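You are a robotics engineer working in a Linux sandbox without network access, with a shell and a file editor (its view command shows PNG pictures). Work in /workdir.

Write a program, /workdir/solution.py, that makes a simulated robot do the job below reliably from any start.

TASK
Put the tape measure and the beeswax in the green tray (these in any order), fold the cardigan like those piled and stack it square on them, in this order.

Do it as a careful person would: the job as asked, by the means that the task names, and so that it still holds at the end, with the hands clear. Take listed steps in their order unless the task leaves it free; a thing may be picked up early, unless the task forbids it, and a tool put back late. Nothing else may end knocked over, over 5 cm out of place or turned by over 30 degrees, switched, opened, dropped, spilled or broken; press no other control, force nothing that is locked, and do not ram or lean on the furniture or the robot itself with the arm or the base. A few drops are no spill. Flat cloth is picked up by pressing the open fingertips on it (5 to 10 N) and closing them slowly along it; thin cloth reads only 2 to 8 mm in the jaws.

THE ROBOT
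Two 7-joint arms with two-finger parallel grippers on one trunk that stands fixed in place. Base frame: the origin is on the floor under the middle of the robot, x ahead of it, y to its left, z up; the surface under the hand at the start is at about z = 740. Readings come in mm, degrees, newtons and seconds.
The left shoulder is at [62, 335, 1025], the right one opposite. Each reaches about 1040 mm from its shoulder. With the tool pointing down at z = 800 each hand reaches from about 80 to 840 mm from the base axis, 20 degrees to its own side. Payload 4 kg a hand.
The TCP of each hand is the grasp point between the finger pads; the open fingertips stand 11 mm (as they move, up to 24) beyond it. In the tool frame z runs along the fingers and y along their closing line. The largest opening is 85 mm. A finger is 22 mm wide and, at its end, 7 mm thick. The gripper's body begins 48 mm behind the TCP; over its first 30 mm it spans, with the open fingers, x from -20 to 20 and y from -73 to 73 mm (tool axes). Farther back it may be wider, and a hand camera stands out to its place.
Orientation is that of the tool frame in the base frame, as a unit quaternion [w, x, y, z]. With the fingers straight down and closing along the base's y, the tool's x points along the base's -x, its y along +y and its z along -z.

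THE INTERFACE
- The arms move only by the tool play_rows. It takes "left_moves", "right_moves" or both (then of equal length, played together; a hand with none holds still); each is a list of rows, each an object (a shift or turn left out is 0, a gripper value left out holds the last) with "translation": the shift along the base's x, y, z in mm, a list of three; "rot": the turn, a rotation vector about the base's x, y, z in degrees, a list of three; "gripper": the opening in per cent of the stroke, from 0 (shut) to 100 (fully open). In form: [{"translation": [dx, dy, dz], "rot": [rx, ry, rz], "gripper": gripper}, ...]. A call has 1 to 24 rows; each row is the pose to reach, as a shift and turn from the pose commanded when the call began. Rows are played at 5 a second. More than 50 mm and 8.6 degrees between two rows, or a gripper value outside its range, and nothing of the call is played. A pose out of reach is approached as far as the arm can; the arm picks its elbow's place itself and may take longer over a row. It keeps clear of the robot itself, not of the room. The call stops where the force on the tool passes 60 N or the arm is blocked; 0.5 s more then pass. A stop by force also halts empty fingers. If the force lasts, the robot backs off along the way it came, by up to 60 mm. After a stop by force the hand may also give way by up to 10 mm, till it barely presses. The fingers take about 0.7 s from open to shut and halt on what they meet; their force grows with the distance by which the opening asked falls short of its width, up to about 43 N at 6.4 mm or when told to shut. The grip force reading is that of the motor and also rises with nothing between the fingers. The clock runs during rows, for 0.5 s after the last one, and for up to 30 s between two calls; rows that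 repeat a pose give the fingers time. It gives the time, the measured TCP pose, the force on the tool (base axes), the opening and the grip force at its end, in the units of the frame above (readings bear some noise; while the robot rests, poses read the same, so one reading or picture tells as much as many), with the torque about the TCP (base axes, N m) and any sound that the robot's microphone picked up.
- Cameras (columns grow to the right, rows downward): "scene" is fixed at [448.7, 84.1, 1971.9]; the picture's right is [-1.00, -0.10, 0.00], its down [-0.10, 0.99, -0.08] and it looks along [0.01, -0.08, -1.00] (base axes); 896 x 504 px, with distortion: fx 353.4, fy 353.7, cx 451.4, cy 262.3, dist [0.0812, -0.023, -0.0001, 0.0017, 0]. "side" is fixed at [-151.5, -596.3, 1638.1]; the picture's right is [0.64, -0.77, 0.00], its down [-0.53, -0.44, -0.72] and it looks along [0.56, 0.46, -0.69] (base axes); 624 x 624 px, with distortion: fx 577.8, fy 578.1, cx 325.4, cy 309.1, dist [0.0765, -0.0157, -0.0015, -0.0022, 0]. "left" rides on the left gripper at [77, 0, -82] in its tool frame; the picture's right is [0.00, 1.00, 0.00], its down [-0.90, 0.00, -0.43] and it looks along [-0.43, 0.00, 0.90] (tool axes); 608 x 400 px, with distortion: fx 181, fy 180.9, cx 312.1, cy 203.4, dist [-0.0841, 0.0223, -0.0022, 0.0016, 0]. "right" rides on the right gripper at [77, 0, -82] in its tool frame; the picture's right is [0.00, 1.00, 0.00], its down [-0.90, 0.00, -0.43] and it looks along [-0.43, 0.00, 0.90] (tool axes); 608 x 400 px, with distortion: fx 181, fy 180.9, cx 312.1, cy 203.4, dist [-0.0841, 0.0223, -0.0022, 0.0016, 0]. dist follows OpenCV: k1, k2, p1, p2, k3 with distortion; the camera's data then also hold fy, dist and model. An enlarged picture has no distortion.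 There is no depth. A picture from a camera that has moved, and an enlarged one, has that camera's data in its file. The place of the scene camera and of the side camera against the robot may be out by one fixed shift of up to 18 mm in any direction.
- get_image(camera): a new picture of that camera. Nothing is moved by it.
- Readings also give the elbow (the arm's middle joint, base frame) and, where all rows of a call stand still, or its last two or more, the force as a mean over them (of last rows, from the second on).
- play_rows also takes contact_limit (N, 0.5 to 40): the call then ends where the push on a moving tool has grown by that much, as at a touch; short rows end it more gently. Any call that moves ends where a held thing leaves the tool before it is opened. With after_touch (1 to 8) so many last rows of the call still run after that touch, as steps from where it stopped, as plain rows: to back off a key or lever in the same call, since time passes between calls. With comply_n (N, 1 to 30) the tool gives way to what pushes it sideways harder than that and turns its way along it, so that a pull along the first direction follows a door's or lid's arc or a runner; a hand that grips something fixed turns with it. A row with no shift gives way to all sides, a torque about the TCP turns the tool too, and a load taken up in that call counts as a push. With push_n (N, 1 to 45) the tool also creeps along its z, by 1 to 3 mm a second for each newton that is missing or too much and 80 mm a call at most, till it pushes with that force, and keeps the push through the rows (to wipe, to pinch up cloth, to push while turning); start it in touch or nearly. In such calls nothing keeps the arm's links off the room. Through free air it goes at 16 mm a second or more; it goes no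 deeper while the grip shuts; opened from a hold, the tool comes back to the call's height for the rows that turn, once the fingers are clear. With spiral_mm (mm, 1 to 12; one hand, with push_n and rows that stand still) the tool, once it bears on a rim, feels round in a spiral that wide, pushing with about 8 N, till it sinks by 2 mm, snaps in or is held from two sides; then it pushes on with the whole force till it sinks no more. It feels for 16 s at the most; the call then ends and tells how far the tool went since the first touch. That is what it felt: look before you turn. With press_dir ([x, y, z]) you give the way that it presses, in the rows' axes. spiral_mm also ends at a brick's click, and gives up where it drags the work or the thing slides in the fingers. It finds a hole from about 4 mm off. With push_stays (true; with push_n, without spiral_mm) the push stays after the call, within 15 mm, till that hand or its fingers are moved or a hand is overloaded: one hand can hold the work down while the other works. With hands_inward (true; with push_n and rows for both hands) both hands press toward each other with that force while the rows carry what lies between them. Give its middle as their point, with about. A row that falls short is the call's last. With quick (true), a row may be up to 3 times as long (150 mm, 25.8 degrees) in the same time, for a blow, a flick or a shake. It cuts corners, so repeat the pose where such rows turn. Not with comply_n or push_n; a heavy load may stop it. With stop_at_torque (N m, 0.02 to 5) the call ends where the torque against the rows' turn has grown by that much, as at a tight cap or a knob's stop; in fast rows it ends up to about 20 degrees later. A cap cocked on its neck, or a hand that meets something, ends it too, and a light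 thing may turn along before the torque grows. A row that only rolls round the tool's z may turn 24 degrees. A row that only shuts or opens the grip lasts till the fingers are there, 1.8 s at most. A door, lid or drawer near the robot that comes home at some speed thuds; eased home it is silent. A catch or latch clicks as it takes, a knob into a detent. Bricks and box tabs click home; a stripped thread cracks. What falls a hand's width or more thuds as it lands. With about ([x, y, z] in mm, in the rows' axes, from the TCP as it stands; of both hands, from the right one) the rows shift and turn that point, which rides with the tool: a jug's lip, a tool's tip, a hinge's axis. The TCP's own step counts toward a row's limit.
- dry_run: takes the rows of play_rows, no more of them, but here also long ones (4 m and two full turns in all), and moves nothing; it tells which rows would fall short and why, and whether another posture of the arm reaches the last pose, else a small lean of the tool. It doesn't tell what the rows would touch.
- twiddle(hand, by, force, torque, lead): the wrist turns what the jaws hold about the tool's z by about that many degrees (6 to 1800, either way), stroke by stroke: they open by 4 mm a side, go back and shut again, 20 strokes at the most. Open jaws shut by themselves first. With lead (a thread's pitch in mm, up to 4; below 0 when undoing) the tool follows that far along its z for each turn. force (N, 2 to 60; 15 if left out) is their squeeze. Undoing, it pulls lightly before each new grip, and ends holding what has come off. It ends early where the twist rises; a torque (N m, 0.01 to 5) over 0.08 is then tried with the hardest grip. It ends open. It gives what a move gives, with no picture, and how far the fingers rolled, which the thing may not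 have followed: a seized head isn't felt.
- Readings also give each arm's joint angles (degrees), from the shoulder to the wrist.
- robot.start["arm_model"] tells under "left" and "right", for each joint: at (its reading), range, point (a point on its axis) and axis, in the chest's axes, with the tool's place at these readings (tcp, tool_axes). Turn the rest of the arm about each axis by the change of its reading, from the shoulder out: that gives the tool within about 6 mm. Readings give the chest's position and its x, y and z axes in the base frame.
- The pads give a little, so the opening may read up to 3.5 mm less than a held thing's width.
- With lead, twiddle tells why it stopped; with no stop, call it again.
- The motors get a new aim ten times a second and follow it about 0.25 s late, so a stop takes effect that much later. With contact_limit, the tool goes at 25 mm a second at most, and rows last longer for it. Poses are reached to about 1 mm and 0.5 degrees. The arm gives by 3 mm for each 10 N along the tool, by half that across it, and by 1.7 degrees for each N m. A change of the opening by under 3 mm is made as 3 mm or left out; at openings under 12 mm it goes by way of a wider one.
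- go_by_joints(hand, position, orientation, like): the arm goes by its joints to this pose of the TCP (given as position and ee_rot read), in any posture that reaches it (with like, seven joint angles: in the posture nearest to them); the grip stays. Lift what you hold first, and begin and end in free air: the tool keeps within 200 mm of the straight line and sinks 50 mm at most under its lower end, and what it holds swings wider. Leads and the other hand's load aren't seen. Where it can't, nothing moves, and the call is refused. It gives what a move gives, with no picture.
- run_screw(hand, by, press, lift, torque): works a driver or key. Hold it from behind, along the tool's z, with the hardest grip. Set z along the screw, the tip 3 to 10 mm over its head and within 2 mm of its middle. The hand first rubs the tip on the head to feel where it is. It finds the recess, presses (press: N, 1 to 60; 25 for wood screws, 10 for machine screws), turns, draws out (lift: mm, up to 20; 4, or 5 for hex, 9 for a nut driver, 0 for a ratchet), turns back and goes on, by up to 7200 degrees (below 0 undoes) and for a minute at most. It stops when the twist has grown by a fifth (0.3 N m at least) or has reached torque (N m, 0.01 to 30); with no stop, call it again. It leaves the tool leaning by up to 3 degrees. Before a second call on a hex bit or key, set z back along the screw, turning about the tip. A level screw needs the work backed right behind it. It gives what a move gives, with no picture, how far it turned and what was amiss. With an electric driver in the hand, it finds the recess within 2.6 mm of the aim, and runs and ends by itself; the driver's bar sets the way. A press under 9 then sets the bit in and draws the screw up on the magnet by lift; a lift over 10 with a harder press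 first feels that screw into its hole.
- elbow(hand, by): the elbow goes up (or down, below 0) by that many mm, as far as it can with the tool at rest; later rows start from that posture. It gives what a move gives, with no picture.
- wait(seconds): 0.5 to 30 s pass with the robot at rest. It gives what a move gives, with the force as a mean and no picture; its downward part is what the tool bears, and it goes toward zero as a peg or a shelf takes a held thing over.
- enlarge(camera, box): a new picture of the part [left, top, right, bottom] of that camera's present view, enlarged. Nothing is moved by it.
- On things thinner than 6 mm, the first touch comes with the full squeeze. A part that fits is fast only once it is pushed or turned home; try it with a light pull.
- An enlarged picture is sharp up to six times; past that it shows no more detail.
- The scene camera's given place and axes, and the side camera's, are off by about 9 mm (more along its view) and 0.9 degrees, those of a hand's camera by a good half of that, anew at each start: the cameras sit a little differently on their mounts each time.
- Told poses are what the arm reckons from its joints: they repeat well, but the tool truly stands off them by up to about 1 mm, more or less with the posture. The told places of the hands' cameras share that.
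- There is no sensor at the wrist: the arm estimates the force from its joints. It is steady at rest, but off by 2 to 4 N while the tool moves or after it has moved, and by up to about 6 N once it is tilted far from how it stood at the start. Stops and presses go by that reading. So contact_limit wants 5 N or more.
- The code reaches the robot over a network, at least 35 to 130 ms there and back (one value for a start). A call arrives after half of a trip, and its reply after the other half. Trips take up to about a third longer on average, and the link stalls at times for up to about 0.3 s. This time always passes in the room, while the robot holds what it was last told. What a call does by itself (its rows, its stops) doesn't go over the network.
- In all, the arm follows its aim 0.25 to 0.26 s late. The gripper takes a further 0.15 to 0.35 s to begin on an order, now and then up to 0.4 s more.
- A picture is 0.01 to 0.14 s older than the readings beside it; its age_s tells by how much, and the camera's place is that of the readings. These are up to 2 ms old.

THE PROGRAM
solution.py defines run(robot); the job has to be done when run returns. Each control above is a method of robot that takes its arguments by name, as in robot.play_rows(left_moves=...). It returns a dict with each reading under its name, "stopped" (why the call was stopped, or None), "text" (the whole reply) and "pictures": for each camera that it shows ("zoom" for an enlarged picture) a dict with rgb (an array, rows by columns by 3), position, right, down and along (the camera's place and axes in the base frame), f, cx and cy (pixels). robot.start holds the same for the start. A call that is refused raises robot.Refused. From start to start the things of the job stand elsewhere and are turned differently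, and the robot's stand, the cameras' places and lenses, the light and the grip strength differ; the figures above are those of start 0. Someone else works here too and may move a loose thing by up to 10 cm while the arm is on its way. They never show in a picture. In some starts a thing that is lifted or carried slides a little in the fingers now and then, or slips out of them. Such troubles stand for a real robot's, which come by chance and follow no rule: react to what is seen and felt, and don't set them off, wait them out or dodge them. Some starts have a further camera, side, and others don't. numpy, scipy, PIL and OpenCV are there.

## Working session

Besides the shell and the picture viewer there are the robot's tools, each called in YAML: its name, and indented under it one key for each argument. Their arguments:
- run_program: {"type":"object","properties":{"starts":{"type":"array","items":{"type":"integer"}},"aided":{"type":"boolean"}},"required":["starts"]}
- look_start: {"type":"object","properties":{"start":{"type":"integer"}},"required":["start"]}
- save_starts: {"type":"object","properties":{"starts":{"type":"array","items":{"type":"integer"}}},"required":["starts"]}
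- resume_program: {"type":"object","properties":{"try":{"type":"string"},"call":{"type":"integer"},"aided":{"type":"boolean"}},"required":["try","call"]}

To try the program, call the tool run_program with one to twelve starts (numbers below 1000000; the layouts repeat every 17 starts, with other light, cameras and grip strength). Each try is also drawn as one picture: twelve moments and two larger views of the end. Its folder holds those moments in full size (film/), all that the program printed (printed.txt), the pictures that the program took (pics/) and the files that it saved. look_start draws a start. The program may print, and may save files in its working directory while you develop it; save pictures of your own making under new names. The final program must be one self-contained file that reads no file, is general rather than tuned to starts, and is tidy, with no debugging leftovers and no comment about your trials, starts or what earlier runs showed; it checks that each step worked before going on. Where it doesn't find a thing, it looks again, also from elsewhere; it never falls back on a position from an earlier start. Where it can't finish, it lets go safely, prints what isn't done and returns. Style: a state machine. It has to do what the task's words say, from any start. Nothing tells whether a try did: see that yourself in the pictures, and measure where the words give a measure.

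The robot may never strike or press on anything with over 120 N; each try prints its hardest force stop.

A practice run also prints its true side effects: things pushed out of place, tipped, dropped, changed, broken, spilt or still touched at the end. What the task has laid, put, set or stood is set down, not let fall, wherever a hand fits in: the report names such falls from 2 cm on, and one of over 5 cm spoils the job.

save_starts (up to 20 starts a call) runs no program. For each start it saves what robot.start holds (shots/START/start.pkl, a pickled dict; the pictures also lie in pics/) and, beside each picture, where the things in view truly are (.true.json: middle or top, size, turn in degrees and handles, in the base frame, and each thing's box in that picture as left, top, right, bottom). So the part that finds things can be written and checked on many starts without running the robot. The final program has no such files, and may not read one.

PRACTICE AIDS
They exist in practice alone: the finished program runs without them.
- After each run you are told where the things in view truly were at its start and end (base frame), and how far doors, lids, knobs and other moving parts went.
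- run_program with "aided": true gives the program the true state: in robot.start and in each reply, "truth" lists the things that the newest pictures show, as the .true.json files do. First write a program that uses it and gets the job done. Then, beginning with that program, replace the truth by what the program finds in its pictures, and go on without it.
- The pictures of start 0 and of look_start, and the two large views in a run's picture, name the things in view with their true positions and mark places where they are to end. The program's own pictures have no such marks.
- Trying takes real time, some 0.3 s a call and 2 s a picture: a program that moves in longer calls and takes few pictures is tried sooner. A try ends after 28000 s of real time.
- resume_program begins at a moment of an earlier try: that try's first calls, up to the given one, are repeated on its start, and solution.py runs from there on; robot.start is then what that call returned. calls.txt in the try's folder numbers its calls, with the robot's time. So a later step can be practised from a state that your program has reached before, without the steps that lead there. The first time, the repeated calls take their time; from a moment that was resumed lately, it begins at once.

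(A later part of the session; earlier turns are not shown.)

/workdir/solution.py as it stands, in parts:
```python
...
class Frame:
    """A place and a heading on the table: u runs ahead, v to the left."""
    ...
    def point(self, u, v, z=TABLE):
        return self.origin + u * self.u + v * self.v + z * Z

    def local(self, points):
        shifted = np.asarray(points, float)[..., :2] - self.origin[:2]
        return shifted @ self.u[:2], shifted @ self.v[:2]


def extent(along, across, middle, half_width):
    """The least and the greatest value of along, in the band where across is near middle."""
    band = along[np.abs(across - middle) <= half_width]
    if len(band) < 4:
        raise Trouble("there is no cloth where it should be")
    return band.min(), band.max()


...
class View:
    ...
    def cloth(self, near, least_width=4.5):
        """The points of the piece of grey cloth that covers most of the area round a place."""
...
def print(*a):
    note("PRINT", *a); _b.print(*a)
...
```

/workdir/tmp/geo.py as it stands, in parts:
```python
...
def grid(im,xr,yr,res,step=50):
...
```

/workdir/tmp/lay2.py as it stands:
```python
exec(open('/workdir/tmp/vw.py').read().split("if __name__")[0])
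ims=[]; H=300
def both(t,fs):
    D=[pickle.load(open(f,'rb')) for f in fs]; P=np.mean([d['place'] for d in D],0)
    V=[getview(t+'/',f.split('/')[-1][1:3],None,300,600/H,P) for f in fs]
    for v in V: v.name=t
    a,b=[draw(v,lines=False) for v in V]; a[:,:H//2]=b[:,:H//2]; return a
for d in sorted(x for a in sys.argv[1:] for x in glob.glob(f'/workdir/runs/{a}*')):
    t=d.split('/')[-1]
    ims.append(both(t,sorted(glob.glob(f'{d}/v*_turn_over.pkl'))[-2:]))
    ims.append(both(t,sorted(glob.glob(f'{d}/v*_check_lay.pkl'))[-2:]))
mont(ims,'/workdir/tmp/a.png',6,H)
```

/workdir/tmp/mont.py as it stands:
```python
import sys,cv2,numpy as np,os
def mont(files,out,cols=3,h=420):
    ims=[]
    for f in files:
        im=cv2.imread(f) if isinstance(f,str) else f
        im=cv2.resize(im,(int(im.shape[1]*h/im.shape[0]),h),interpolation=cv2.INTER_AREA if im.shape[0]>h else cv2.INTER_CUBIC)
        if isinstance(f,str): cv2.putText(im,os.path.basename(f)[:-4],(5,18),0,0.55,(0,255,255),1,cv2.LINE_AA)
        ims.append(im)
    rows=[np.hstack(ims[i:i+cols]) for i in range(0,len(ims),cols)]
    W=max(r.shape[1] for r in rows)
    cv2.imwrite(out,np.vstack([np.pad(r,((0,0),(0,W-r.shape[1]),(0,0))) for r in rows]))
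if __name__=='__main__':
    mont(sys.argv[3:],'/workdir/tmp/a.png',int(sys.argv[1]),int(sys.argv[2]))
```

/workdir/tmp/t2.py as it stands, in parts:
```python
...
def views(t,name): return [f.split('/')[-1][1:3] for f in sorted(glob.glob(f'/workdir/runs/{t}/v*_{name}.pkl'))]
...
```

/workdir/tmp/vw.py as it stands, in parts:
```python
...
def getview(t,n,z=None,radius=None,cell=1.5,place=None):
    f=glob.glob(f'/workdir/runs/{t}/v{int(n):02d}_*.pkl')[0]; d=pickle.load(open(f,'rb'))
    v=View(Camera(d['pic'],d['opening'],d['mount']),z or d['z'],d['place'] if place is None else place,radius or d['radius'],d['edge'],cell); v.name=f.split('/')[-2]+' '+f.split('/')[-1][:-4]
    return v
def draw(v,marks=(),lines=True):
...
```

View /workdir/tmp/a.png

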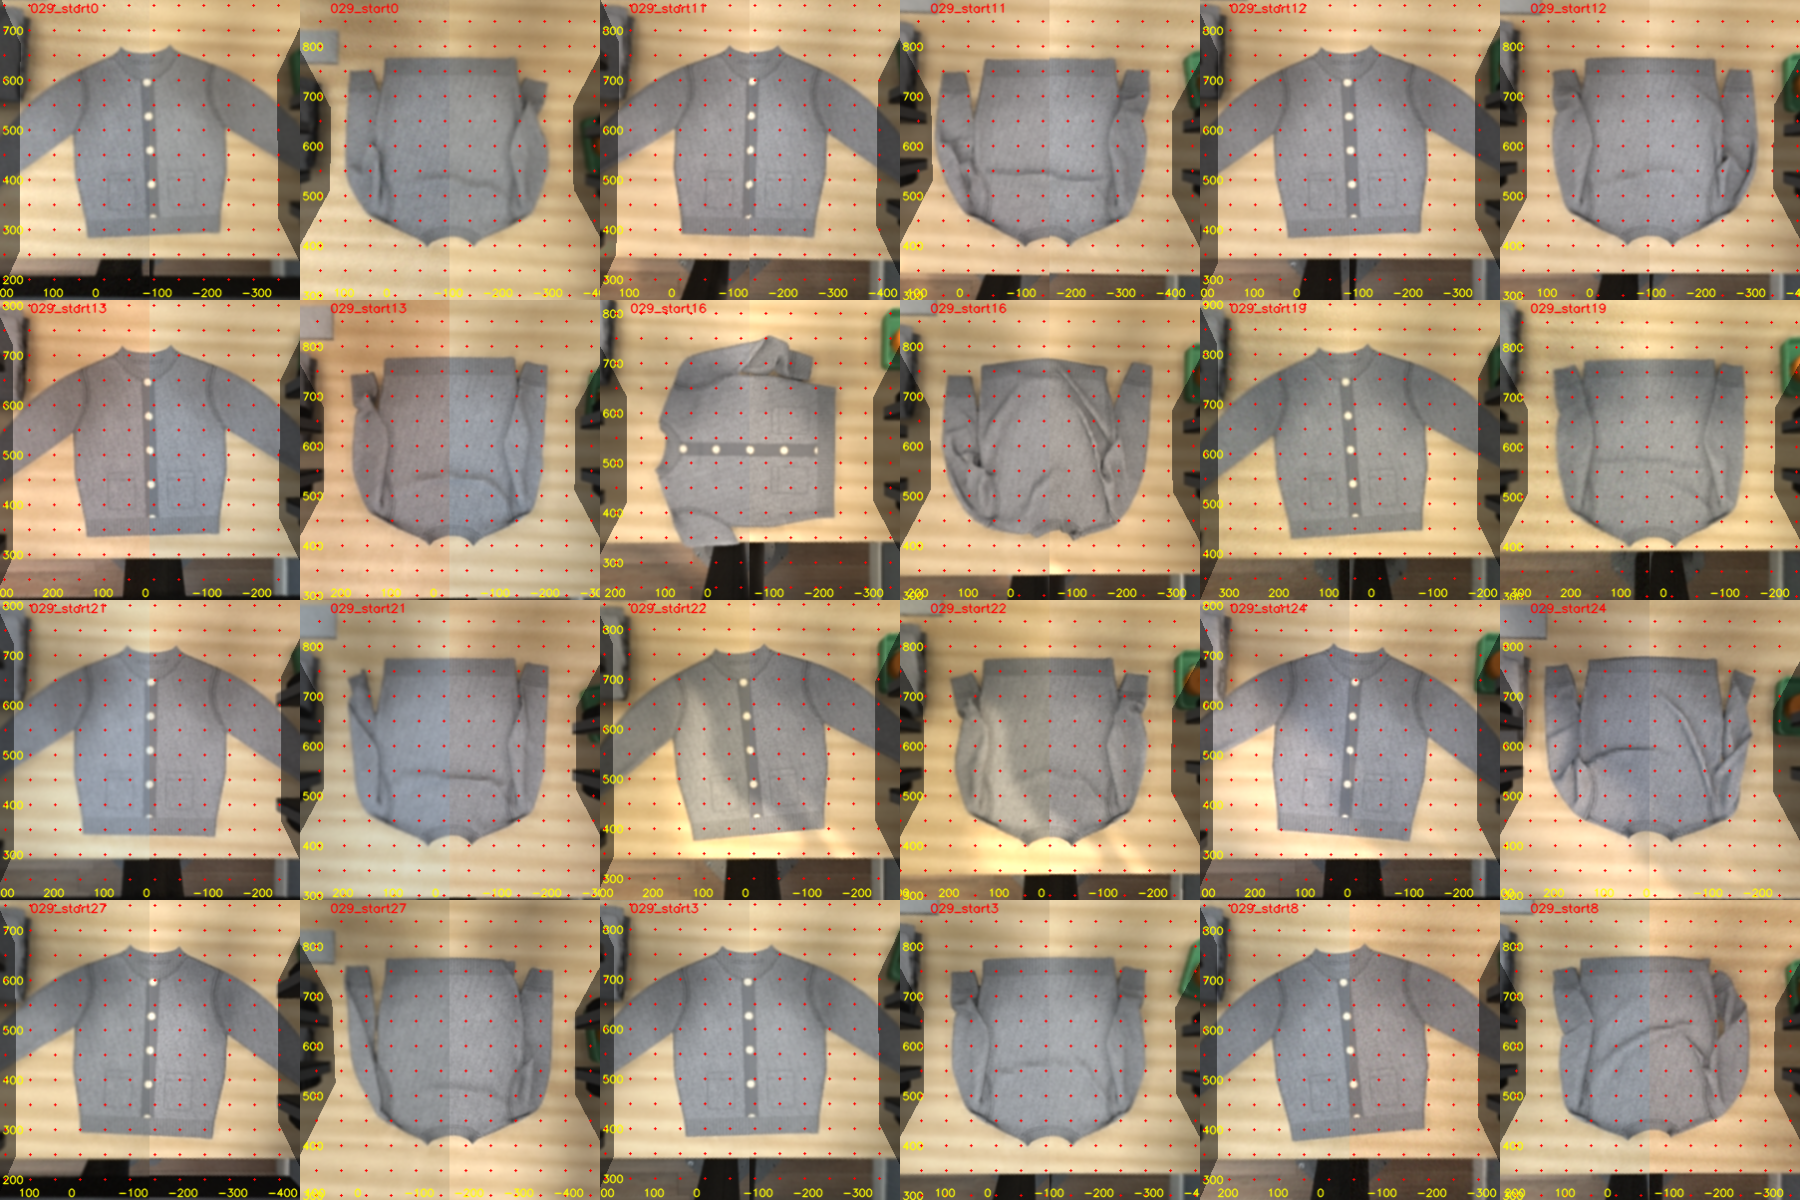

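```bash
cd /workdir && for s in 8 24 12 3 22 13; do echo == $s; sed -n '/STATE turn_over/,/STATE check_lay/p' runs/029_start$s/log.txt | grep -A7 -B1 push_n | cut -c1-200; done; ls runs/029_start8/film
```

```text
== 8
    play t=86.6 n=11  | l [705. 111. 753.] miss 1 F[-1. -0.  0.] w34.3 gf0 | r [ 732. -163.  753.] miss 2 F[-0.  1.  2.] w34.3 gf0
    play t=89.2 n=10 ('push_n', 9.065063852293394)  | l [698. 101. 746.] miss 9 F[-1.  2.  8.] w3.2 gf20 | r [ 722. -156.  747.] miss 8 F[1. 0. 8.] w2.0 gf20
    play t=92.0 n=7  | l [636.  93. 940.] miss 10 F[-1. -0. -3.] w3.2 gf20 | r [ 661. -161.  943.] miss 8 F[-1.  3.  1.] w2.0 gf20
    play t=95.9 n=13  | l [ 801.   63. 1082.] miss 1 F[-0.  1. -3.] w3.2 gf20 | r [ 801. -195. 1082.] miss 1 F[-2.  2.  0.] w2.0 gf20
    play t=100.3 n=19  | l [456.  63. 755.] miss 1 F[-1. -0. -1.] w3.2 gf20 | r [ 457. -195.  754.] miss 0 F[-1.  2. -0.] w2.0 gf20
    play t=101.9 n=1  | l [456.  63. 755.] miss 0 F[-1. -0. -1.] w21.2 gf0 | r [ 457. -195.  754.] miss 0 F[-1.  2.  0.] w20.7 gf0
    play t=103.8 n=3  | l [426.  98. 832.] miss 0 F[-1. -1. -1.] w21.2 gf0 | r [ 427. -230.  831.] miss 0 F[-1.  1.  1.] w20.7 gf0
STATE check_lay call 80 t 113.7 real 607
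== 24
    play t=86.4 n=9  | l [679. 136. 752.] miss 1 F[ 0.  0. -0.] w33.9 gf0 | r [ 658. -137.  751.] miss 1 F[0. 1. 4.] w33.9 gf0
    play t=89.0 n=10 ('push_n', 10.848300782792757)  | l [672. 127. 747.] miss 10 F[ 3.  1. 11.] w2.0 gf30 | r [ 650. -128.  747.] miss 7 F[ 1. -3. 10.] w2.7 gf30
    play t=91.0 n=7  | l [606. 131. 941.] miss 11 F[ 1. -0. -2.] w2.0 gf30 | r [ 588. -123.  943.] miss 8 F[-1. -0.  1.] w2.7 gf30
    play t=94.3 n=14  | l [ 804.  139. 1084.] miss 1 F[ 0.  0. -0.] w2.0 gf30 | r [ 804. -117. 1084.] miss 1 F[-1. -1.  1.] w2.7 gf30
    play t=98.7 n=19  | l [456. 139. 754.] miss 1 F[0. 0. 0.] w2.0 gf30 | r [ 457. -118.  754.] miss 0 F[1. 0. 2.] w2.7 gf30
    play t=100.0 n=1  | l [457. 139. 754.] miss 1 F[0. 1. 0.] w20.7 gf0 | r [ 457. -118.  754.] miss 0 F[0. 0. 2.] w20.7 gf0
    play t=101.3 n=3  | l [426. 174. 831.] miss 1 F[ 1. -0. -1.] w20.7 gf0 | r [ 427. -153.  831.] miss 0 F[ 0. -1.  0.] w20.7 gf0
STATE check_lay call 80 t 110.2 real 521
== 12
    play t=87.8 n=11  | l [711.  54. 753.] miss 1 F[0. 1. 1.] w34.1 gf0 | r [ 725. -222.  753.] miss 2 F[ 2.  1. -2.] w34.1 gf0
    play t=90.3 n=10 ('push_n', 8.38476150840258)  | l [700.  44. 747.] miss 7 F[-1.  2.  6.] w3.2 gf10 | r [ 716. -212.  747.] miss 9 F[ 3. -1.  9.] w2.9 gf31
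    play t=93.1 n=7  | l [643.  41. 943.] miss 7 F[-0.  0. -1.] w3.2 gf10 | r [ 651. -214.  941.] miss 10 F[5. 1. 0.] w2.9 gf31
    play t=96.8 n=12  | l [ 799.   25. 1080.] miss 1 F[-0. -0. -2.] w3.2 gf10 | r [ 800. -230. 1080.] miss 0 F[ 3.  1. -1.] w2.9 gf32
    play t=101.4 n=19  | l [457.  26. 754.] miss 0 F[2. 0. 0.] w3.2 gf9 | r [ 457. -230.  754.] miss 0 F[ 6. -1.  2.] w2.9 gf32
    play t=102.8 n=1  | l [457.  26. 754.] miss 0 F[2. 0. 0.] w21.2 gf0 | r [ 457. -230.  754.] miss 0 F[ 6. -1.  2.] w20.8 gf0
    play t=104.1 n=3  | l [427.  61. 832.] miss 0 F[ 1. -0. -0.] w21.2 gf0 | r [ 427. -265.  831.] miss 0 F[ 3.  0. -0.] w20.8 gf0
STATE check_lay call 82 t 113.9 real 579
== 3
    play t=93.2 n=10  | l [712.  51. 751.] miss 2 F[2. 0. 1.] w34.0 gf0 | r [ 721. -224.  752.] miss 1 F[1. 1. 1.] w34.4 gf0
    play t=95.8 n=10 ('push_n', 8.162608046334347)  | l [706.  41. 747.] miss 8 F[4. 2. 8.] w4.1 gf4 | r [ 713. -215.  747.] miss 8 F[ 2. -1.  9.] w3.3 gf26
    play t=98.6 n=7  | l [643.  39. 939.] miss 11 F[-0. -2.  0.] w4.1 gf4 | r [ 649. -215.  942.] miss 9 F[ 1.  2. -0.] w3.3 gf25
    play t=102.6 n=13  | l [ 800.   22. 1081.] miss 1 F[ 1. -2. -0.] w4.1 gf4 | r [ 800. -235. 1080.] miss 1 F[1. 2. 0.] w3.0 gf26
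    play t=107.1 n=19  | l [457.  22. 755.] miss 1 F[ 1. -3.  1.] w4.1 gf4 | r [ 458. -235.  755.] miss 1 F[1. 3. 1.] w3.0 gf26
    play t=108.3 n=1  | l [456.  22. 755.] miss 0 F[ 1. -2.  1.] w20.7 gf0 | r [ 458. -235.  755.] miss 0 F[2. 3. 1.] w20.7 gf0
    play t=109.7 n=3  | l [426.  57. 832.] miss 0 F[ 1. -2. -1.] w20.7 gf0 | r [ 427. -270.  831.] miss 1 F[1. 3. 0.] w20.7 gf0
STATE check_lay call 80 t 118.8 real 646
== 22
    play t=93.9 n=11  | l [702. 160. 753.] miss 2 F[ 1.  0. -1.] w34.0 gf0 | r [ 729. -113.  753.] miss 2 F[-1.  1.  0.] w33.7 gf0
    play t=96.4 n=10 ('push_n', 7.5)  | l [695. 150. 747.] miss 8 F[1. 2. 8.] w2.9 gf32 | r [ 720. -105.  747.] miss 9 F[ 0. -4.  8.] w2.9 gf32
    play t=99.1 n=7  | l [631. 142. 942.] miss 9 F[ 1. -1. -1.] w2.9 gf32 | r [ 658. -110.  942.] miss 8 F[-0. -0. -0.] w2.9 gf32
    play t=103.1 n=13  | l [ 801.  131. 1080.] miss 1 F[ 2. -0. -4.] w2.9 gf32 | r [ 800. -126. 1081.] miss 1 F[-0.  0.  0.] w2.9 gf32
    play t=107.4 n=19  | l [457. 131. 755.] miss 1 F[ 3.  0. -0.] w2.9 gf31 | r [ 457. -127.  755.] miss 1 F[1. 1. 1.] w2.9 gf32
    play t=108.8 n=1  | l [457. 131. 754.] miss 0 F[ 3. -0. -1.] w20.9 gf0 | r [ 457. -127.  754.] miss 0 F[0. 0. 1.] w20.9 gf0
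    play t=110.1 n=3  | l [427. 165. 832.] miss 1 F[ 2.  1. -2.] w20.9 gf0 | r [ 427. -161.  831.] miss 1 F[-1.  1. -1.] w20.9 gf0
STATE check_lay call 82 t 119.0 real 651
== 13
    play t=94.5 n=10  | l [661. 150. 753.] miss 2 F[-1.  1.  1.] w34.3 gf0 | r [ 671. -123.  752.] miss 1 F[-1.  1.  0.] w33.9 gf0
    play t=97.4 n=10 ('push_n', 8.492538691061872)  | l [655. 142. 747.] miss 8 F[1. 4. 9.] w2.7 gf38 | r [ 663. -113.  747.] miss 9 F[2. 0. 9.] w2.7 gf38
    play t=99.4 n=7  | l [592. 139. 944.] miss 7 F[0. 2. 1.] w2.7 gf38 | r [ 599. -116.  943.] miss 8 F[-2.  1. -1.] w2.7 gf38
    play t=103.7 n=14  | l [ 801.  111. 1080.] miss 1 F[-1. -1.  2.] w2.7 gf38 | r [ 802. -144. 1082.] miss 1 F[-2.  1. -3.] w2.7 gf38
    play t=108.3 n=19  | l [456. 112. 755.] miss 1 F[1. 0. 3.] w2.7 gf38 | r [ 457. -143.  754.] miss 1 F[ 0.  1. -2.] w2.7 gf38
    play t=109.9 n=1  | l [456. 112. 755.] miss 0 F[ 1. -0.  3.] w20.7 gf0 | r [ 456. -144.  755.] miss 1 F[ 1.  2. -2.] w20.7 gf0
    play t=111.2 n=3  | l [427. 147. 832.] miss 0 F[ 0. -2.  1.] w20.7 gf0 | r [ 427. -179.  831.] miss 1 F[-2.  0. -1.] w20.7 gf0
STATE check_lay call 80 t 120.3 real 664
00_0s.png
01_20s.png
02_38s.png
03_55s.png
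04_73s.png
05_92s.png
06_115s.png
07_136s.png
08_160s.png
09_192s.png
10_226s.png
11_258s.png
```

```bash
cd /workdir && cat > tmp/laystat.py <<'E'
exec(open('/workdir/tmp/vw.py').read().split("if __name__")[0])
import re,ast
for d in sorted(x for a in sys.argv[1:] for x in glob.glob(f'/workdir/runs/{a}*')):
    t=d.split('/')[-1]; L=open(d+'/log.txt').read().split('\n'); pend=None; views=[]
    S=[ast.literal_eval(l) for l in open(d+'/states.txt')]
    F=[s[2]['frame'] for s in S if s[1]=='check_lay']
    if not F: continue
    f=Frame(F[0][1],F[0][2]); st=''
    for i,l in enumerate(L):
        if l.startswith('STATE'): st=l.split()[1]
        if 'push_n' in l and st in('turn_over','check_lay'): pend=re.findall(r'w(\d+\.\d) gf(\d+)',l),re.findall(r'F\[[^\]]*?(-?\d+)\.\]',l)
        if l.startswith('  view') and 'check_lay' in l:
            views.append(l.split()[1][1:3])
            if len(views)==2:
                P=np.vstack([getview(t+'/',n).cloth(f.point(180,0),12) for n in views]); u,v=f.local(P); views=[]
                try: print(t,pend,'tips %.0f %.0f'%(u[abs(v-50)<35].min(),u[abs(v+50)<35].min()),'hem %.0f'%extent(u,v,0,60)[1],'len %.0f'%np.ptp(extent(u,v,0,60)),'shoulders',[int(extent(u,v,s,2)[0]) for s in (130,90,-90,-130)],'hems',[int(extent(u,v,s,2)[1]) for s in (100,0,-100)])
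                except Trouble: print(t,pend,'?')
E
python3 tmp/laystat.py 023 024 025 029; grep -n "hold.take(frame, edges" runs/02[3459]_start{0,5}/solution.py
```

```text
023_start0 ([('2.8', '43'), ('2.5', '15')], ['8', '8']) tips -9 -6 hem 364 len 374 shoulders [33, 15, 16, 36] hems [358, 364, 366]
023_start1 ([('3.2', '22'), ('2.9', '22')], ['7', '7']) tips -4 -4 hem 357 len 362 shoulders [36, 16, 13, 36] hems [355, 357, 343]
023_start12 ([('2.9', '32'), ('2.9', '31')], ['8', '8']) tips 8 -6 hem 357 len 363 shoulders [37, 24, 13, 36] hems [352, 355, 340]
023_start12 ([('4.8', '6'), ('2.9', '8')], ['9', '9']) tips -14 -10 hem 354 len 368 shoulders [22, 7, 10, 28] hems [348, 352, 355]
023_start16 ([('3.6', '18'), ('3.2', '16')], ['9', '7']) tips -4 -8 hem 356 len 363 shoulders [30, 16, 3, 24] hems [354, 355, 337]
023_start2 ([('2.9', '32'), ('2.9', '39')], ['12', '11']) tips -15 -8 hem 362 len 376 shoulders [27, 6, 16, 39] hems [351, 360, 355]
023_start3 ([('4.1', '4'), ('3.0', '26')], ['8', '8']) tips 4 -6 hem 356 len 362 shoulders [36, 22, 13, 34] hems [354, 355, 346]
023_start3 ([('4.8', '16'), ('3.0', '8')], ['8', '10']) tips 12 -3 hem 352 len 356 shoulders [30, 19, 15, 27] hems [345, 351, 354]
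023_start3 ([('4.1', '26'), ('5.5', '4')], ['8', '11']) tips -15 -6 hem 340 len 356 shoulders [19, 3, 12, 21] hems [330, 340, 331]
023_start5 ([('2.7', '21'), ('3.3', '24')], ['8', '10']) tips -6 -3 hem 364 len 370 shoulders [34, 13, 16, 37] hems [352, 360, 366]
023_start7 ([('2.8', '24'), ('2.8', '24')], ['9', '8']) tips -4 -4 hem 354 len 358 shoulders [37, 18, 13, 36] hems [346, 354, 342]
025_start0 ([('4.0', '7'), ('2.5', '42')], ['8', '8']) tips -9 -10 hem 364 len 375 shoulders [36, 15, 12, 33] hems [363, 363, 361]
025_start11 ([('3.2', '24'), ('3.2', '25')], ['8', '8']) tips -10 -10 hem 364 len 375 shoulders [34, 13, 12, 31] hems [364, 364, 361]
025_start12 ([('2.9', '32'), ('2.0', '31')], ['8', '8']) tips 2 8 hem 366 len 364 shoulders [34, 19, 24, 39] hems [361, 366, 357]
025_start13 ([('2.7', '38'), ('2.7', '37')], ['8', '9']) tips -10 -10 hem 363 len 374 shoulders [34, 13, 13, 31] hems [360, 363, 357]
025_start14 ([('2.8', '28'), ('3.2', '28')], ['8', '9']) tips -6 -4 hem 366 len 372 shoulders [36, 15, 15, 34] hems [364, 366, 364]
025_start15 ([('2.8', '38'), ('4.0', '4')], ['7', '9']) tips -9 -9 hem 364 len 374 shoulders [34, 13, 13, 34] hems [363, 364, 361]
025_start16 ([('2.8', '5'), ('2.4', '42')], ['9', '8']) tips -8 -6 hem 358 len 366 shoulders [27, 10, 6, 21] hems [346, 355, 337]
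025_start21 ([('3.1', '30'), ('2.7', '30')], ['7', '7']) tips -8 -8 hem 362 len 369 shoulders [36, 16, 15, 34] hems [360, 361, 360]
025_start23 ([('3.2', '21'), ('3.2', '20')], ['9', '8']) tips -10 -8 hem 366 len 376 shoulders [33, 15, 15, 31] hems [364, 366, 363]
025_start27 ([('2.9', '44'), ('2.0', '44')], ['8', '7']) tips 0 8 hem 366 len 366 shoulders [37, 18, 22, 36] hems [364, 366, 358]
025_start3 ([('4.1', '5'), ('4.1', '3')], ['8', '7']) tips -9 -8 hem 364 len 374 shoulders [34, 15, 15, 34] hems [363, 363, 360]
025_start8 ([('2.7', '20'), ('3.2', '20')], ['8', '7']) tips -6 -3 hem 364 len 370 shoulders [36, 18, 18, 36] hems [364, 364, 364]
029_start0 ([('2.8', '43'), ('2.8', '43')], ['9', '10']) tips -10 -10 hem 364 len 375 shoulders [34, 13, 12, 31] hems [364, 364, 363]
029_start11 ([('2.7', '25'), ('3.2', '25')], ['6', '8']) tips -10 -10 hem 364 len 375 shoulders [33, 12, 12, 30] hems [364, 363, 360]
029_start12 ([('3.2', '10'), ('2.9', '31')], ['6', '9']) tips -9 -9 hem 364 len 374 shoulders [36, 16, 15, 34] hems [363, 364, 361]
029_start13 ([('2.7', '38'), ('2.7', '38')], ['9', '9']) tips -9 -9 hem 364 len 374 shoulders [36, 13, 15, 33] hems [363, 364, 364]
029_start16 ([('2.0', '42'), ('2.0', '42')], ['10', '9']) tips 6 2 hem 362 len 360 shoulders [27, 15, 15, 27] hems [352, 361, 346]
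029_start19 ([('3.2', '23'), ('2.8', '23')], ['8', '8']) tips -10 -9 hem 362 len 372 shoulders [36, 13, 13, 34] hems [358, 361, 360]
029_start21 ([('3.1', '30'), ('3.1', '30')], ['8', '6']) tips -8 -6 hem 363 len 370 shoulders [33, 15, 15, 34] hems [363, 363, 361]
029_start22 ([('2.9', '32'), ('2.9', '32')], ['8', '8']) tips -9 -8 hem 364 len 374 shoulders [33, 13, 15, 36] hems [363, 364, 363]
029_start24 ([('2.0', '30'), ('2.7', '30')], ['11', '10']) tips 4 -2 hem 366 len 368 shoulders [40, 22, 15, 30] hems [360, 366, 361]
029_start27 ([('2.9', '44'), ('2.0', '44')], ['8', '9']) tips -8 -4 hem 364 len 372 shoulders [37, 15, 15, 34] hems [363, 364, 360]
029_start3 ([('4.1', '4'), ('3.3', '26')], ['8', '9']) tips -9 -8 hem 364 len 374 shoulders [34, 15, 15, 36] hems [361, 364, 363]
029_start8 ([('3.2', '20'), ('2.0', '20')], ['8', '8']) tips 2 9 hem 368 len 366 shoulders [34, 19, 25, 40] hems [364, 367, 360]
runs/023_start0/solution.py:797:        grip = hold.take(frame, edges, 38, 30)
runs/024_start0/solution.py:797:        grip = hold.take(frame, edges, 38, 30)
runs/025_start0/solution.py:799:        grip = hold.take(frame, edges, 34, 23)
runs/029_start0/solution.py:807:        grip = hold.take(frame, edges, 34, 23)
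runs/023_start5/solution.py:797:        grip = hold.take(frame, edges, 38, 30)
```

```bash
cd /workdir && python3 tmp/lay2.py 025
```

```text
(no output)
```

View /workdir/tmp/a.png

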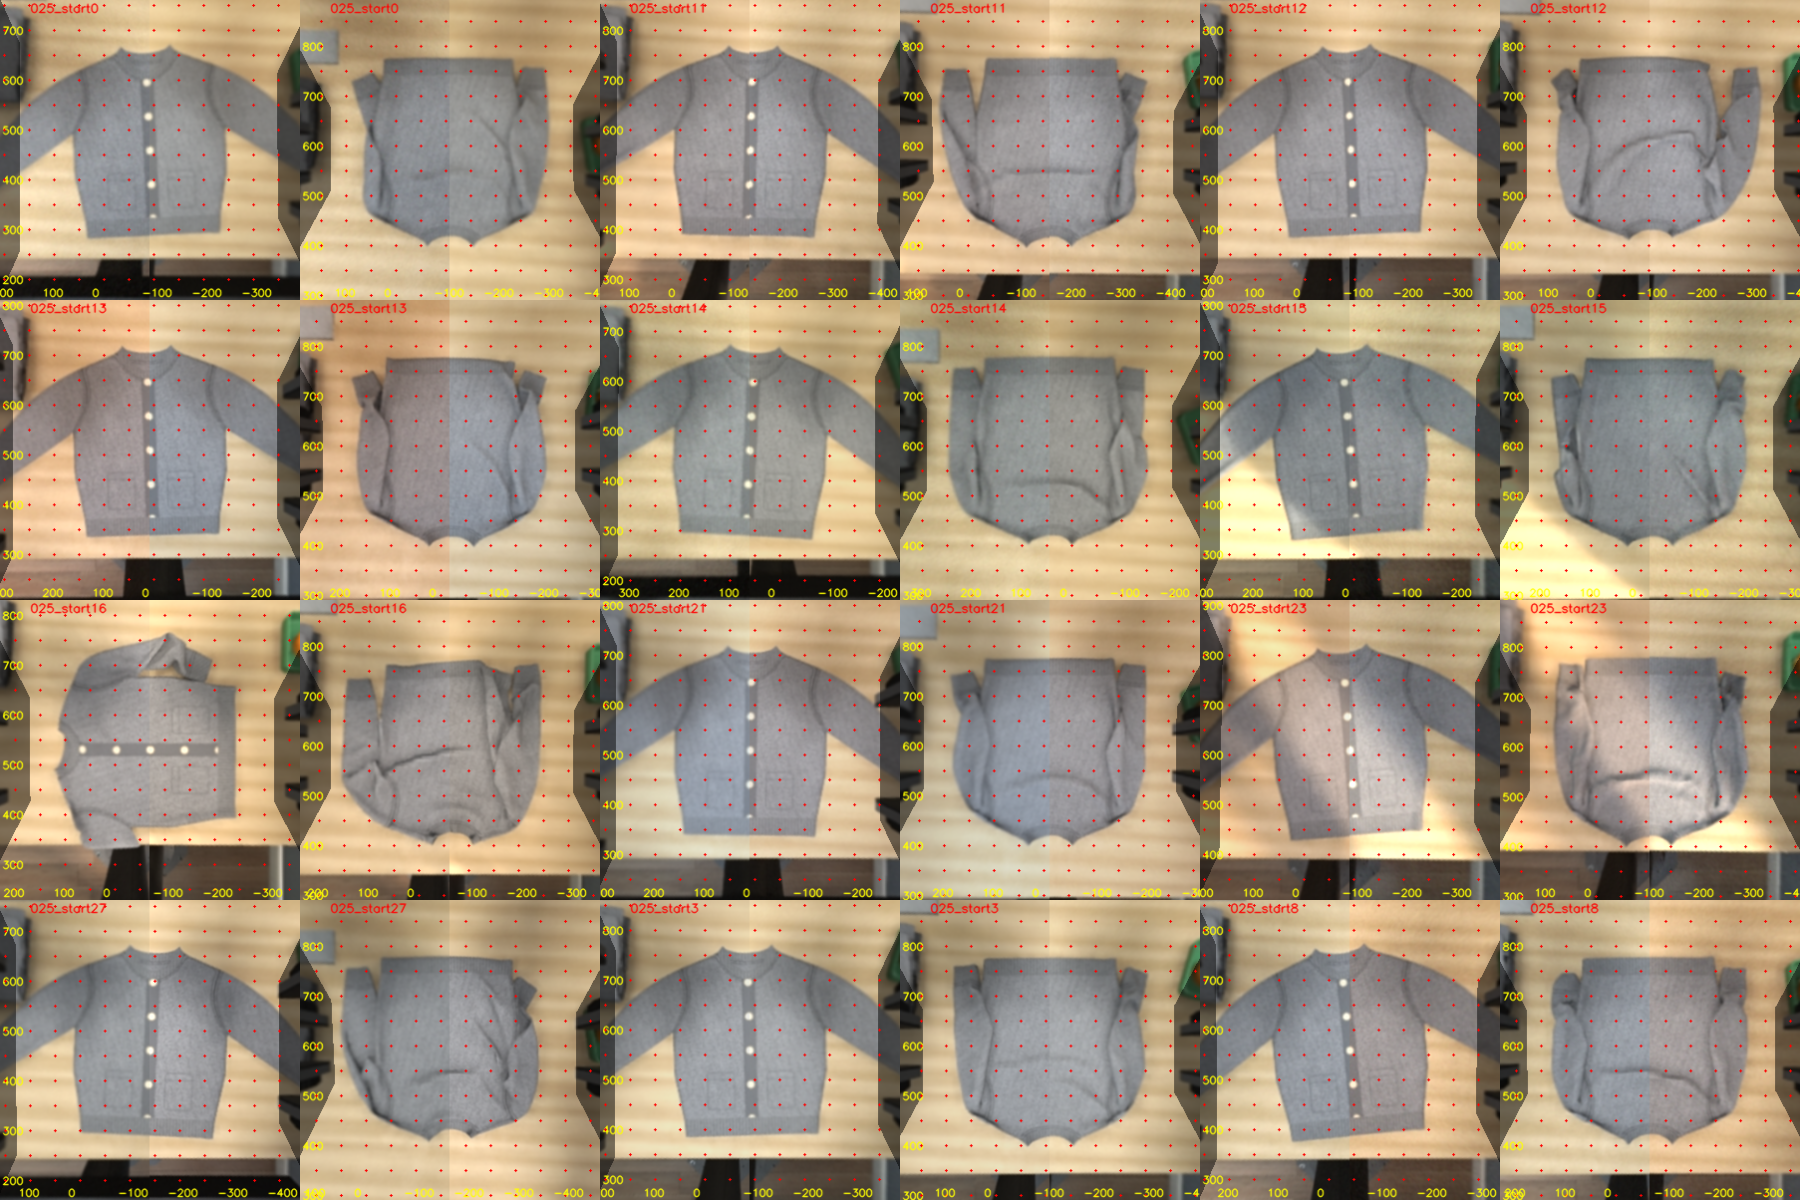

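```bash
cd /workdir && cat > tmp/sidef.py <<'E'
exec(open('/workdir/tmp/vw.py').read().split("if __name__")[0])
import re
ims=[]; H=300
for d in sorted(x for a in sys.argv[1:] for x in glob.glob(f'/workdir/runs/{a}_*')):
    t=d.split('/')[-1]; L=open(d+'/log.txt').read().split('\n'); V=[(i,l.split()[1][1:3]) for i,l in enumerate(L) if l.startswith('  view') and 'held' not in l]
    for i,l in enumerate(L):
        if l.startswith('  FOLD'):
            a,b,fr=[np.array(m.split(),float) for m in re.findall(r'\[([^\]]*)\]',l)]
            if a[0]>200 and abs(a[0]-b[0])<30:
                k=max(j for j,(n,_) in enumerate(V) if n<i); f=Frame(fr,0)
                for j in (k-1,k,k+1):
                    v=getview(t+'/',V[j][1],748,200,400/H,f.point(185,0)); v.name=t+' '+V[j][1]+(' w'+re.findall(r'w(\d+\.\d)',L[i+2])[0] if j==k else ''); im=draw(v,lines=False)
                    if j==k:
                        for p,c in ((a,(255,0,0)),(b,(0,0,255))):
                            x,y=(v.grid[-1,-1]-f.point(*p)[:2])/v.cell; cv2.circle(im,(int(y),int(x)),3,c,1)
                    ims.append(im)
mont(ims,'/workdir/tmp/a.png',6,H)
E
python3 tmp/sidef.py 029
```

```text
(no output)
```

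View /workdir/tmp/a.png

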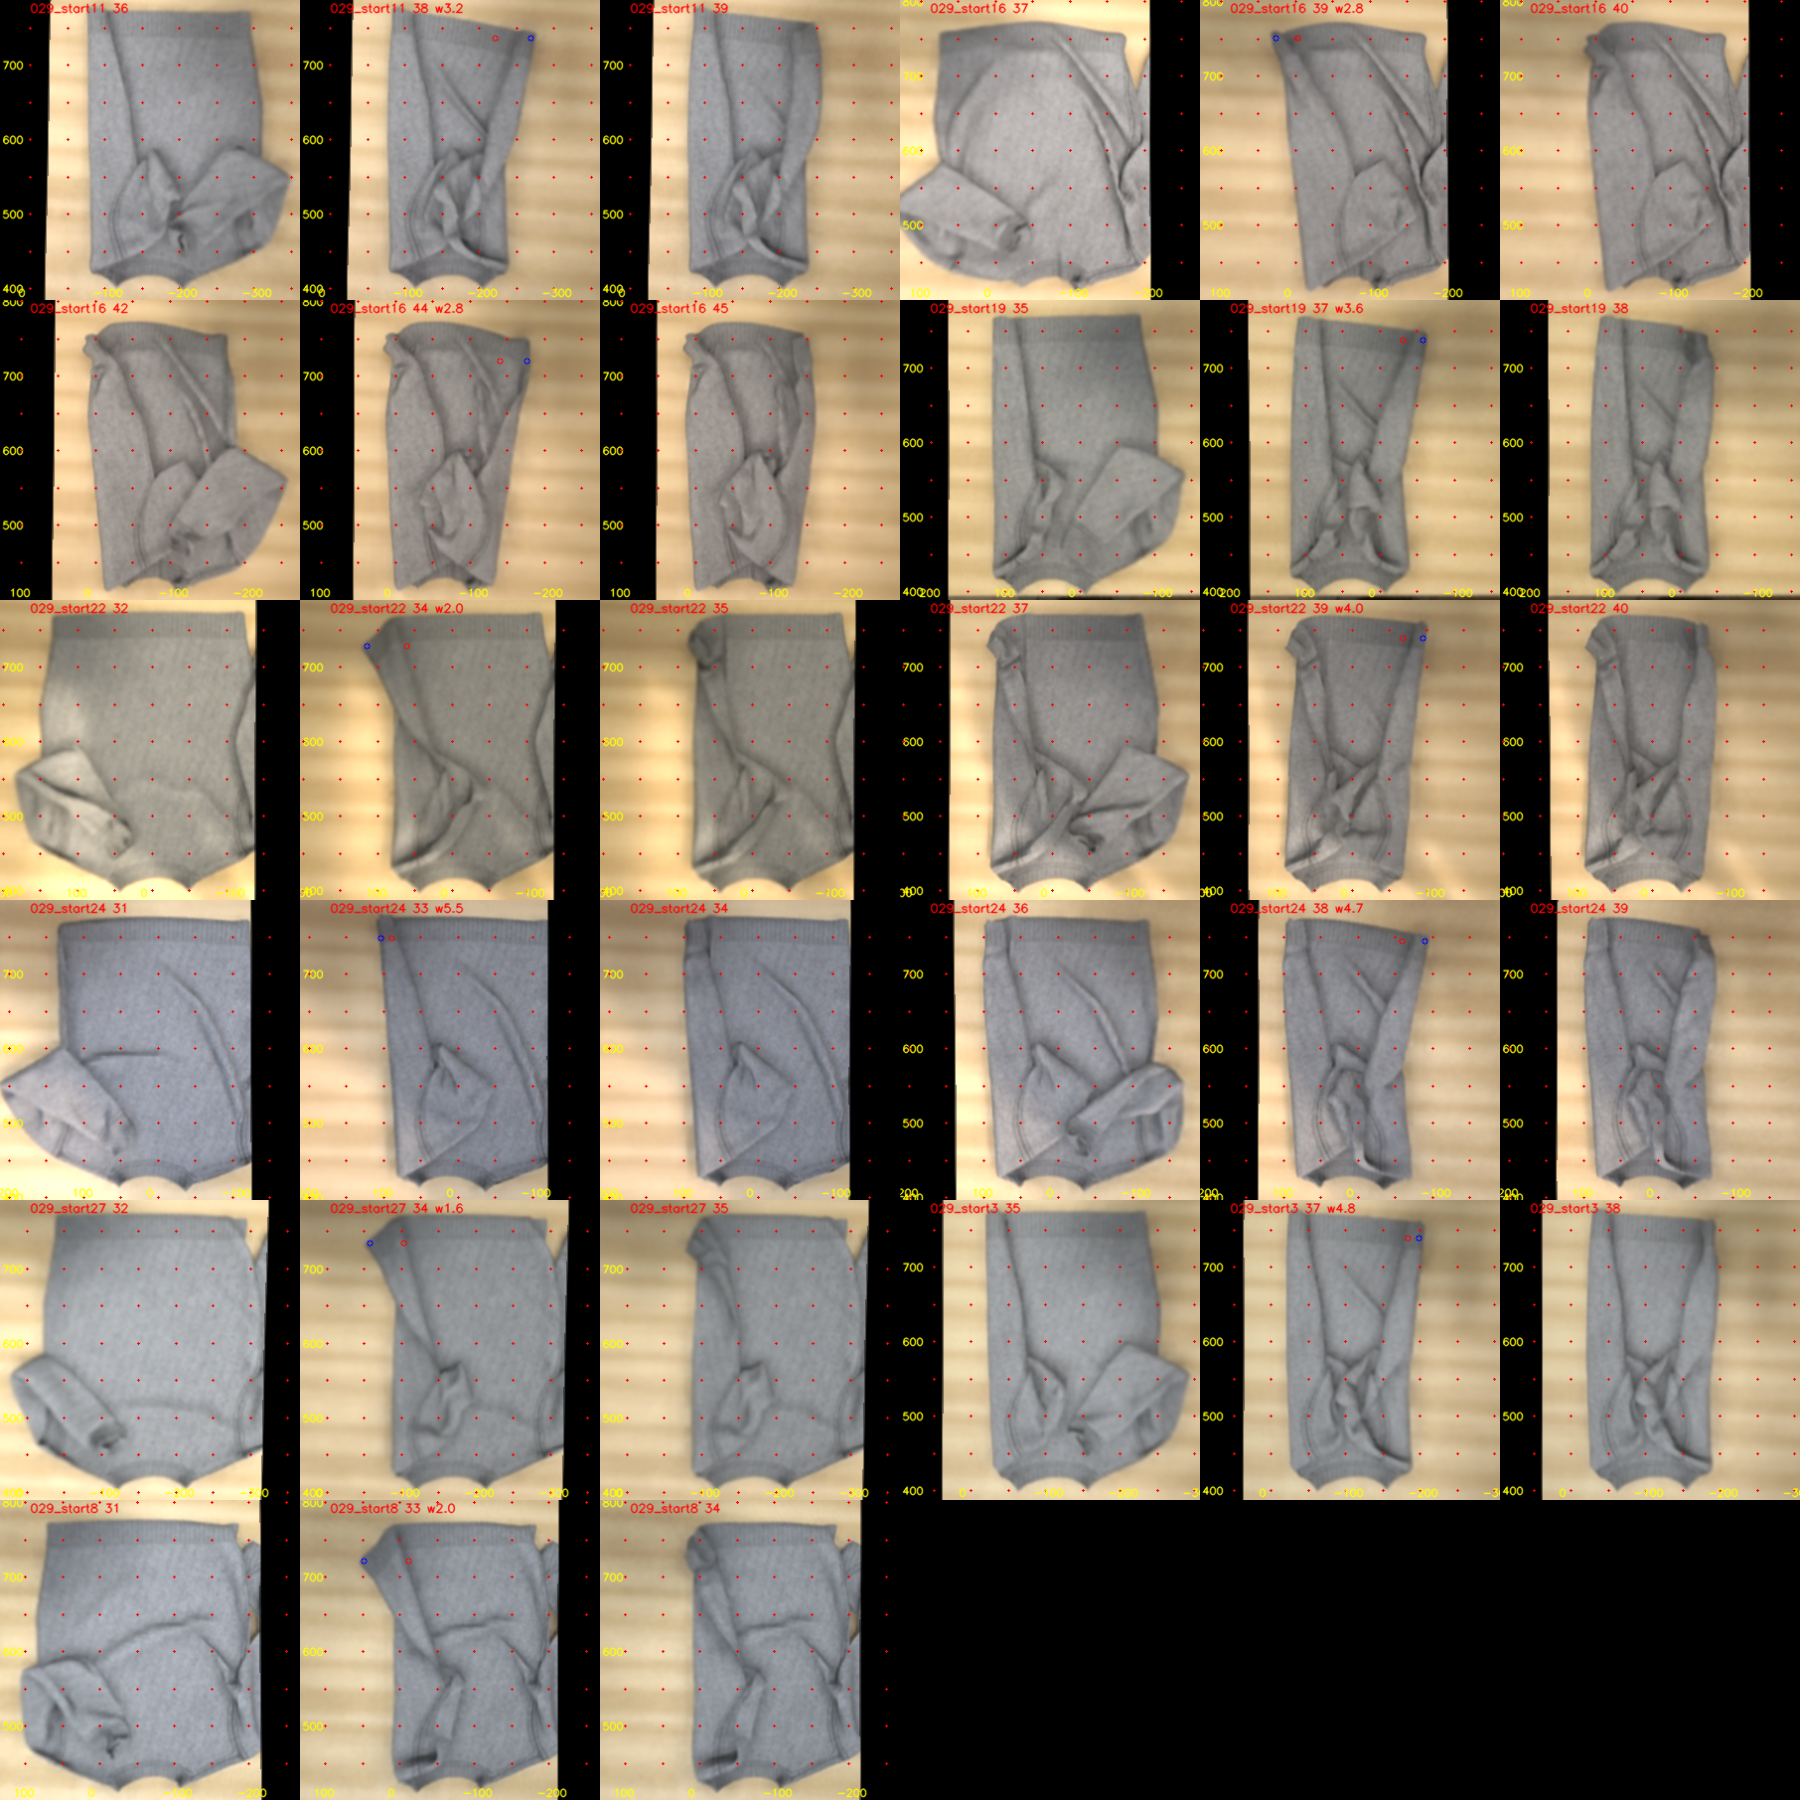

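```bash
cd /workdir && python3 - <<'E'
import re,glob,numpy as np
for d in sorted(glob.glob('runs/029_*')+glob.glob('runs/025_*')):
    L=open(d+'/log.txt').read().split('\n')
    for i,l in enumerate(L):
        if l.startswith('  FOLD'):
            a,b,fr=[np.array(m.split(),float) for m in re.findall(r'\[([^\]]*)\]',l)]
            if abs(a[0]-112)<1:
                h=l.split()[1]; rest='\n'.join(L[i:i+14])
                f=re.findall(r'FURTHER (\S+)',rest); e=re.findall(r'EDGES L (.*) R (.*) len',rest); w=re.findall(r'w(\d+\.\d)',L[i+2])
                pre=re.findall(r'EDGES L (.*) R (.*) len',L[i-1])
                print(d[5:].ljust(12),h[0],'edge %.0f'%(abs(a[1])+17),'w',w,'F',f[:1],'before',pre[0][h=='right'],'after',e[0][h=='right'] if e else '')
E
```

```text
025_start0   l edge 172 w ['3.5'] F ['-13.0'] before 110 167 171 141 144 141 132 after 80 80 74 74 69 66 63
025_start0   r edge 179 w ['3.5'] F ['-22.0'] before 119 171 183 150 143 136 124 after 75 71 67 75 88 99 108
025_start11  l edge 188 w ['4.1'] F ['-16.0'] before 108 173 194 167 144 140 131 after 74 74 72 72 71 84 108
025_start11  r edge 170 w ['4.1'] F ['-1.0'] before 115 169 168 144 118 108 123 after 83 81 73 84 94 111 112
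025_start12  l edge 176 w ['5.2'] F ['-7.0'] before 134 171 177 152 155 147 141 after 84 78 75 75 81 108 107
025_start12  r edge 192 w ['3.2'] F ['-4.0'] before 123 173 200 144 127 123 111 after 77 78 78 79 81 82 82
025_start13  l edge 173 w ['3.5'] F ['-10.0'] before 107 167 174 146 144 138 131 after 81 78 75 74 71 86 110
025_start13  r edge 180 w ['3.1'] F ['14.0'] before 113 168 183 143 144 138 124 after 74 78 76 82 84 84 82
025_start14  l edge 190 w ['3.2'] F ['-1.0'] before 111 177 194 143 143 138 131 after 81 80 78 80 80 80 78
025_start14  r edge 184 w ['3.5'] F ['2.0'] before 122 174 188 150 138 135 132 after 78 81 82 84 84 82 82
025_start15  l edge 186 w ['2.8'] F ['-4.0'] before 113 177 188 149 143 140 135 after 74 77 78 78 80 77 75
025_start15  r edge 180 w ['3.2'] F ['11.0'] before 113 167 183 150 144 139 132 after 81 83 84 85 87 88 87
025_start16  l edge 208 w ['5.6'] F ['23.0'] before 135 194 191 144 147 141 135 after 65 68 71 74 80 87 92
025_start16  r edge 166 w ['3.2'] F ['23.0'] before 125 153 168 150 115 108 108 after 71 72 75 81 90 108 112
025_start21  l edge 180 w ['5.2'] F ['-1.0'] before 108 167 185 152 150 143 134 after 80 81 83 84 84 84 83
025_start21  r edge 173 w ['2.3'] F ['23.0'] before 113 162 176 141 135 133 127 after 75 78 82 87 90 91 93
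025_start23  l edge 179 w ['4.9'] F ['14.0'] before 107 165 182 147 146 137 128 after 75 77 78 80 83 83 83
025_start23  r edge 188 w ['3.5'] F ['14.0'] before 117 173 192 147 150 144 136 after 69 74 78 82 87 90 91
025_start27  l edge 218 w ['3.6'] F ['-4.0'] before 143 204 197 144 147 143 137 after 74 75 77 80 83 81 83
025_start27  r edge 170 w ['3.6'] F ['-1.0'] before 131 165 170 121 121 123 123 after 90 87 82 78 85 105 106
025_start3   l edge 178 w ['1.9'] F ['29.0'] before 111 167 179 146 147 141 134 after 77 78 81 84 87 92 93
025_start3   r edge 176 w ['4.4'] F ['-7.0'] before 114 168 179 149 149 144 133 after 80 80 76 76 79 78 78
025_start8   l edge 191 w ['3.2'] F ['14.0'] before 110 179 194 152 152 146 135 after 74 78 81 83 86 87 89
025_start8   r edge 182 w ['6.0'] F ['2.0'] before 117 173 185 153 147 141 132 after 84 83 82 84 84 81 78
029_start0   l edge 197 w ['3.2'] F ['2.0'] before 107 180 203 149 147 143 134 after 74 78 80 83 84 86 87
029_start0   r edge 184 w ['2.0'] F ['14.0'] before 113 173 186 153 149 144 135 after 77 81 82 85 85 84 84
029_start11  l edge 198 w ['3.2'] F ['8.0'] before 110 186 201 159 146 143 132 after 80 78 80 80 81 81 81
029_start11  r edge 180 w ['4.1'] F ['-7.0'] before 113 170 185 150 150 145 136 after 77 75 73 79 94 103 111
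029_start12  l edge 179 w ['2.0'] F ['23.0'] before 105 170 182 152 146 140 129 after 75 80 81 84 84 87 87
029_start12  r edge 198 w ['3.2'] F ['-4.0'] before 111 180 203 153 131 133 130 after 77 80 81 85 85 87 88
029_start13  l edge 184 w ['2.0'] F ['14.0'] before 111 171 186 153 149 141 132 after 77 80 83 84 86 89 87
029_start13  r edge 176 w ['2.0'] F ['23.0'] before 113 167 179 150 143 138 130 after 74 78 81 84 84 84 84
029_start16  l edge 216 w ['4.0'] F ['29.0'] before 159 203 200 150 156 150 149 after 
029_start16  r edge 176 w ['2.0'] F ['45.0'] before 126 161 180 140 114 111 102 after 62 69 78 84 91 103 105
029_start19  l edge 173 w ['7.6'] F ['-13.0'] before 105 167 174 155 153 147 138 after 74 74 74 77 78 78 78
029_start19  r edge 174 w ['4.8'] F ['-19.0'] before 114 167 176 147 144 136 127 after 78 74 70 75 84 93 102
029_start21  l edge 182 w ['3.6'] F ['5.0'] before 113 171 185 149 147 140 129 after 83 80 78 80 80 80 80
029_start21  r edge 180 w ['4.8'] F ['5.0'] before 119 170 183 150 147 141 135 after 78 83 84 85 87 84 81
029_start22  l edge 178 w ['3.6'] F ['-16.0'] before 107 167 179 147 147 141 134 after 77 74 74 75 74 93 116
029_start22  r edge 180 w ['2.0'] F ['26.0'] before 117 171 182 150 146 141 130 after 71 77 78 82 88 94 100
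029_start24  l edge 197 w ['3.1'] F ['23.0'] before 116 173 201 144 123 123 125 after 72 75 80 83 87 90 95
029_start24  r edge 179 w ['6.6'] F ['-7.0'] before 135 177 179 140 144 141 133 after 81 77 72 75 84 94 103
029_start27  l edge 182 w ['3.6'] F ['-4.0'] before 111 164 186 152 143 138 129 after 78 77 77 77 72 87 111
029_start27  r edge 192 w ['2.9'] F ['-13.0'] before 117 180 195 141 129 127 130 after 75 77 78 78 79 81 82
029_start3   l edge 182 w ['3.0'] F ['5.0'] before 111 170 185 149 149 141 134 after 77 80 81 84 86 86 86
029_start3   r edge 180 w ['4.4'] F ['-1.0'] before 117 170 182 150 147 141 132 after 81 78 76 82 87 91 96
029_start8   l edge 174 w ['7.7'] F ['-7.0'] before 137 171 174 152 153 146 140 after 78 77 74 75 77 105 102
029_start8   r edge 191 w ['3.6'] F ['-4.0'] before 123 174 193 134 135 127 115 after 80 80 79 82 87 88 91
```

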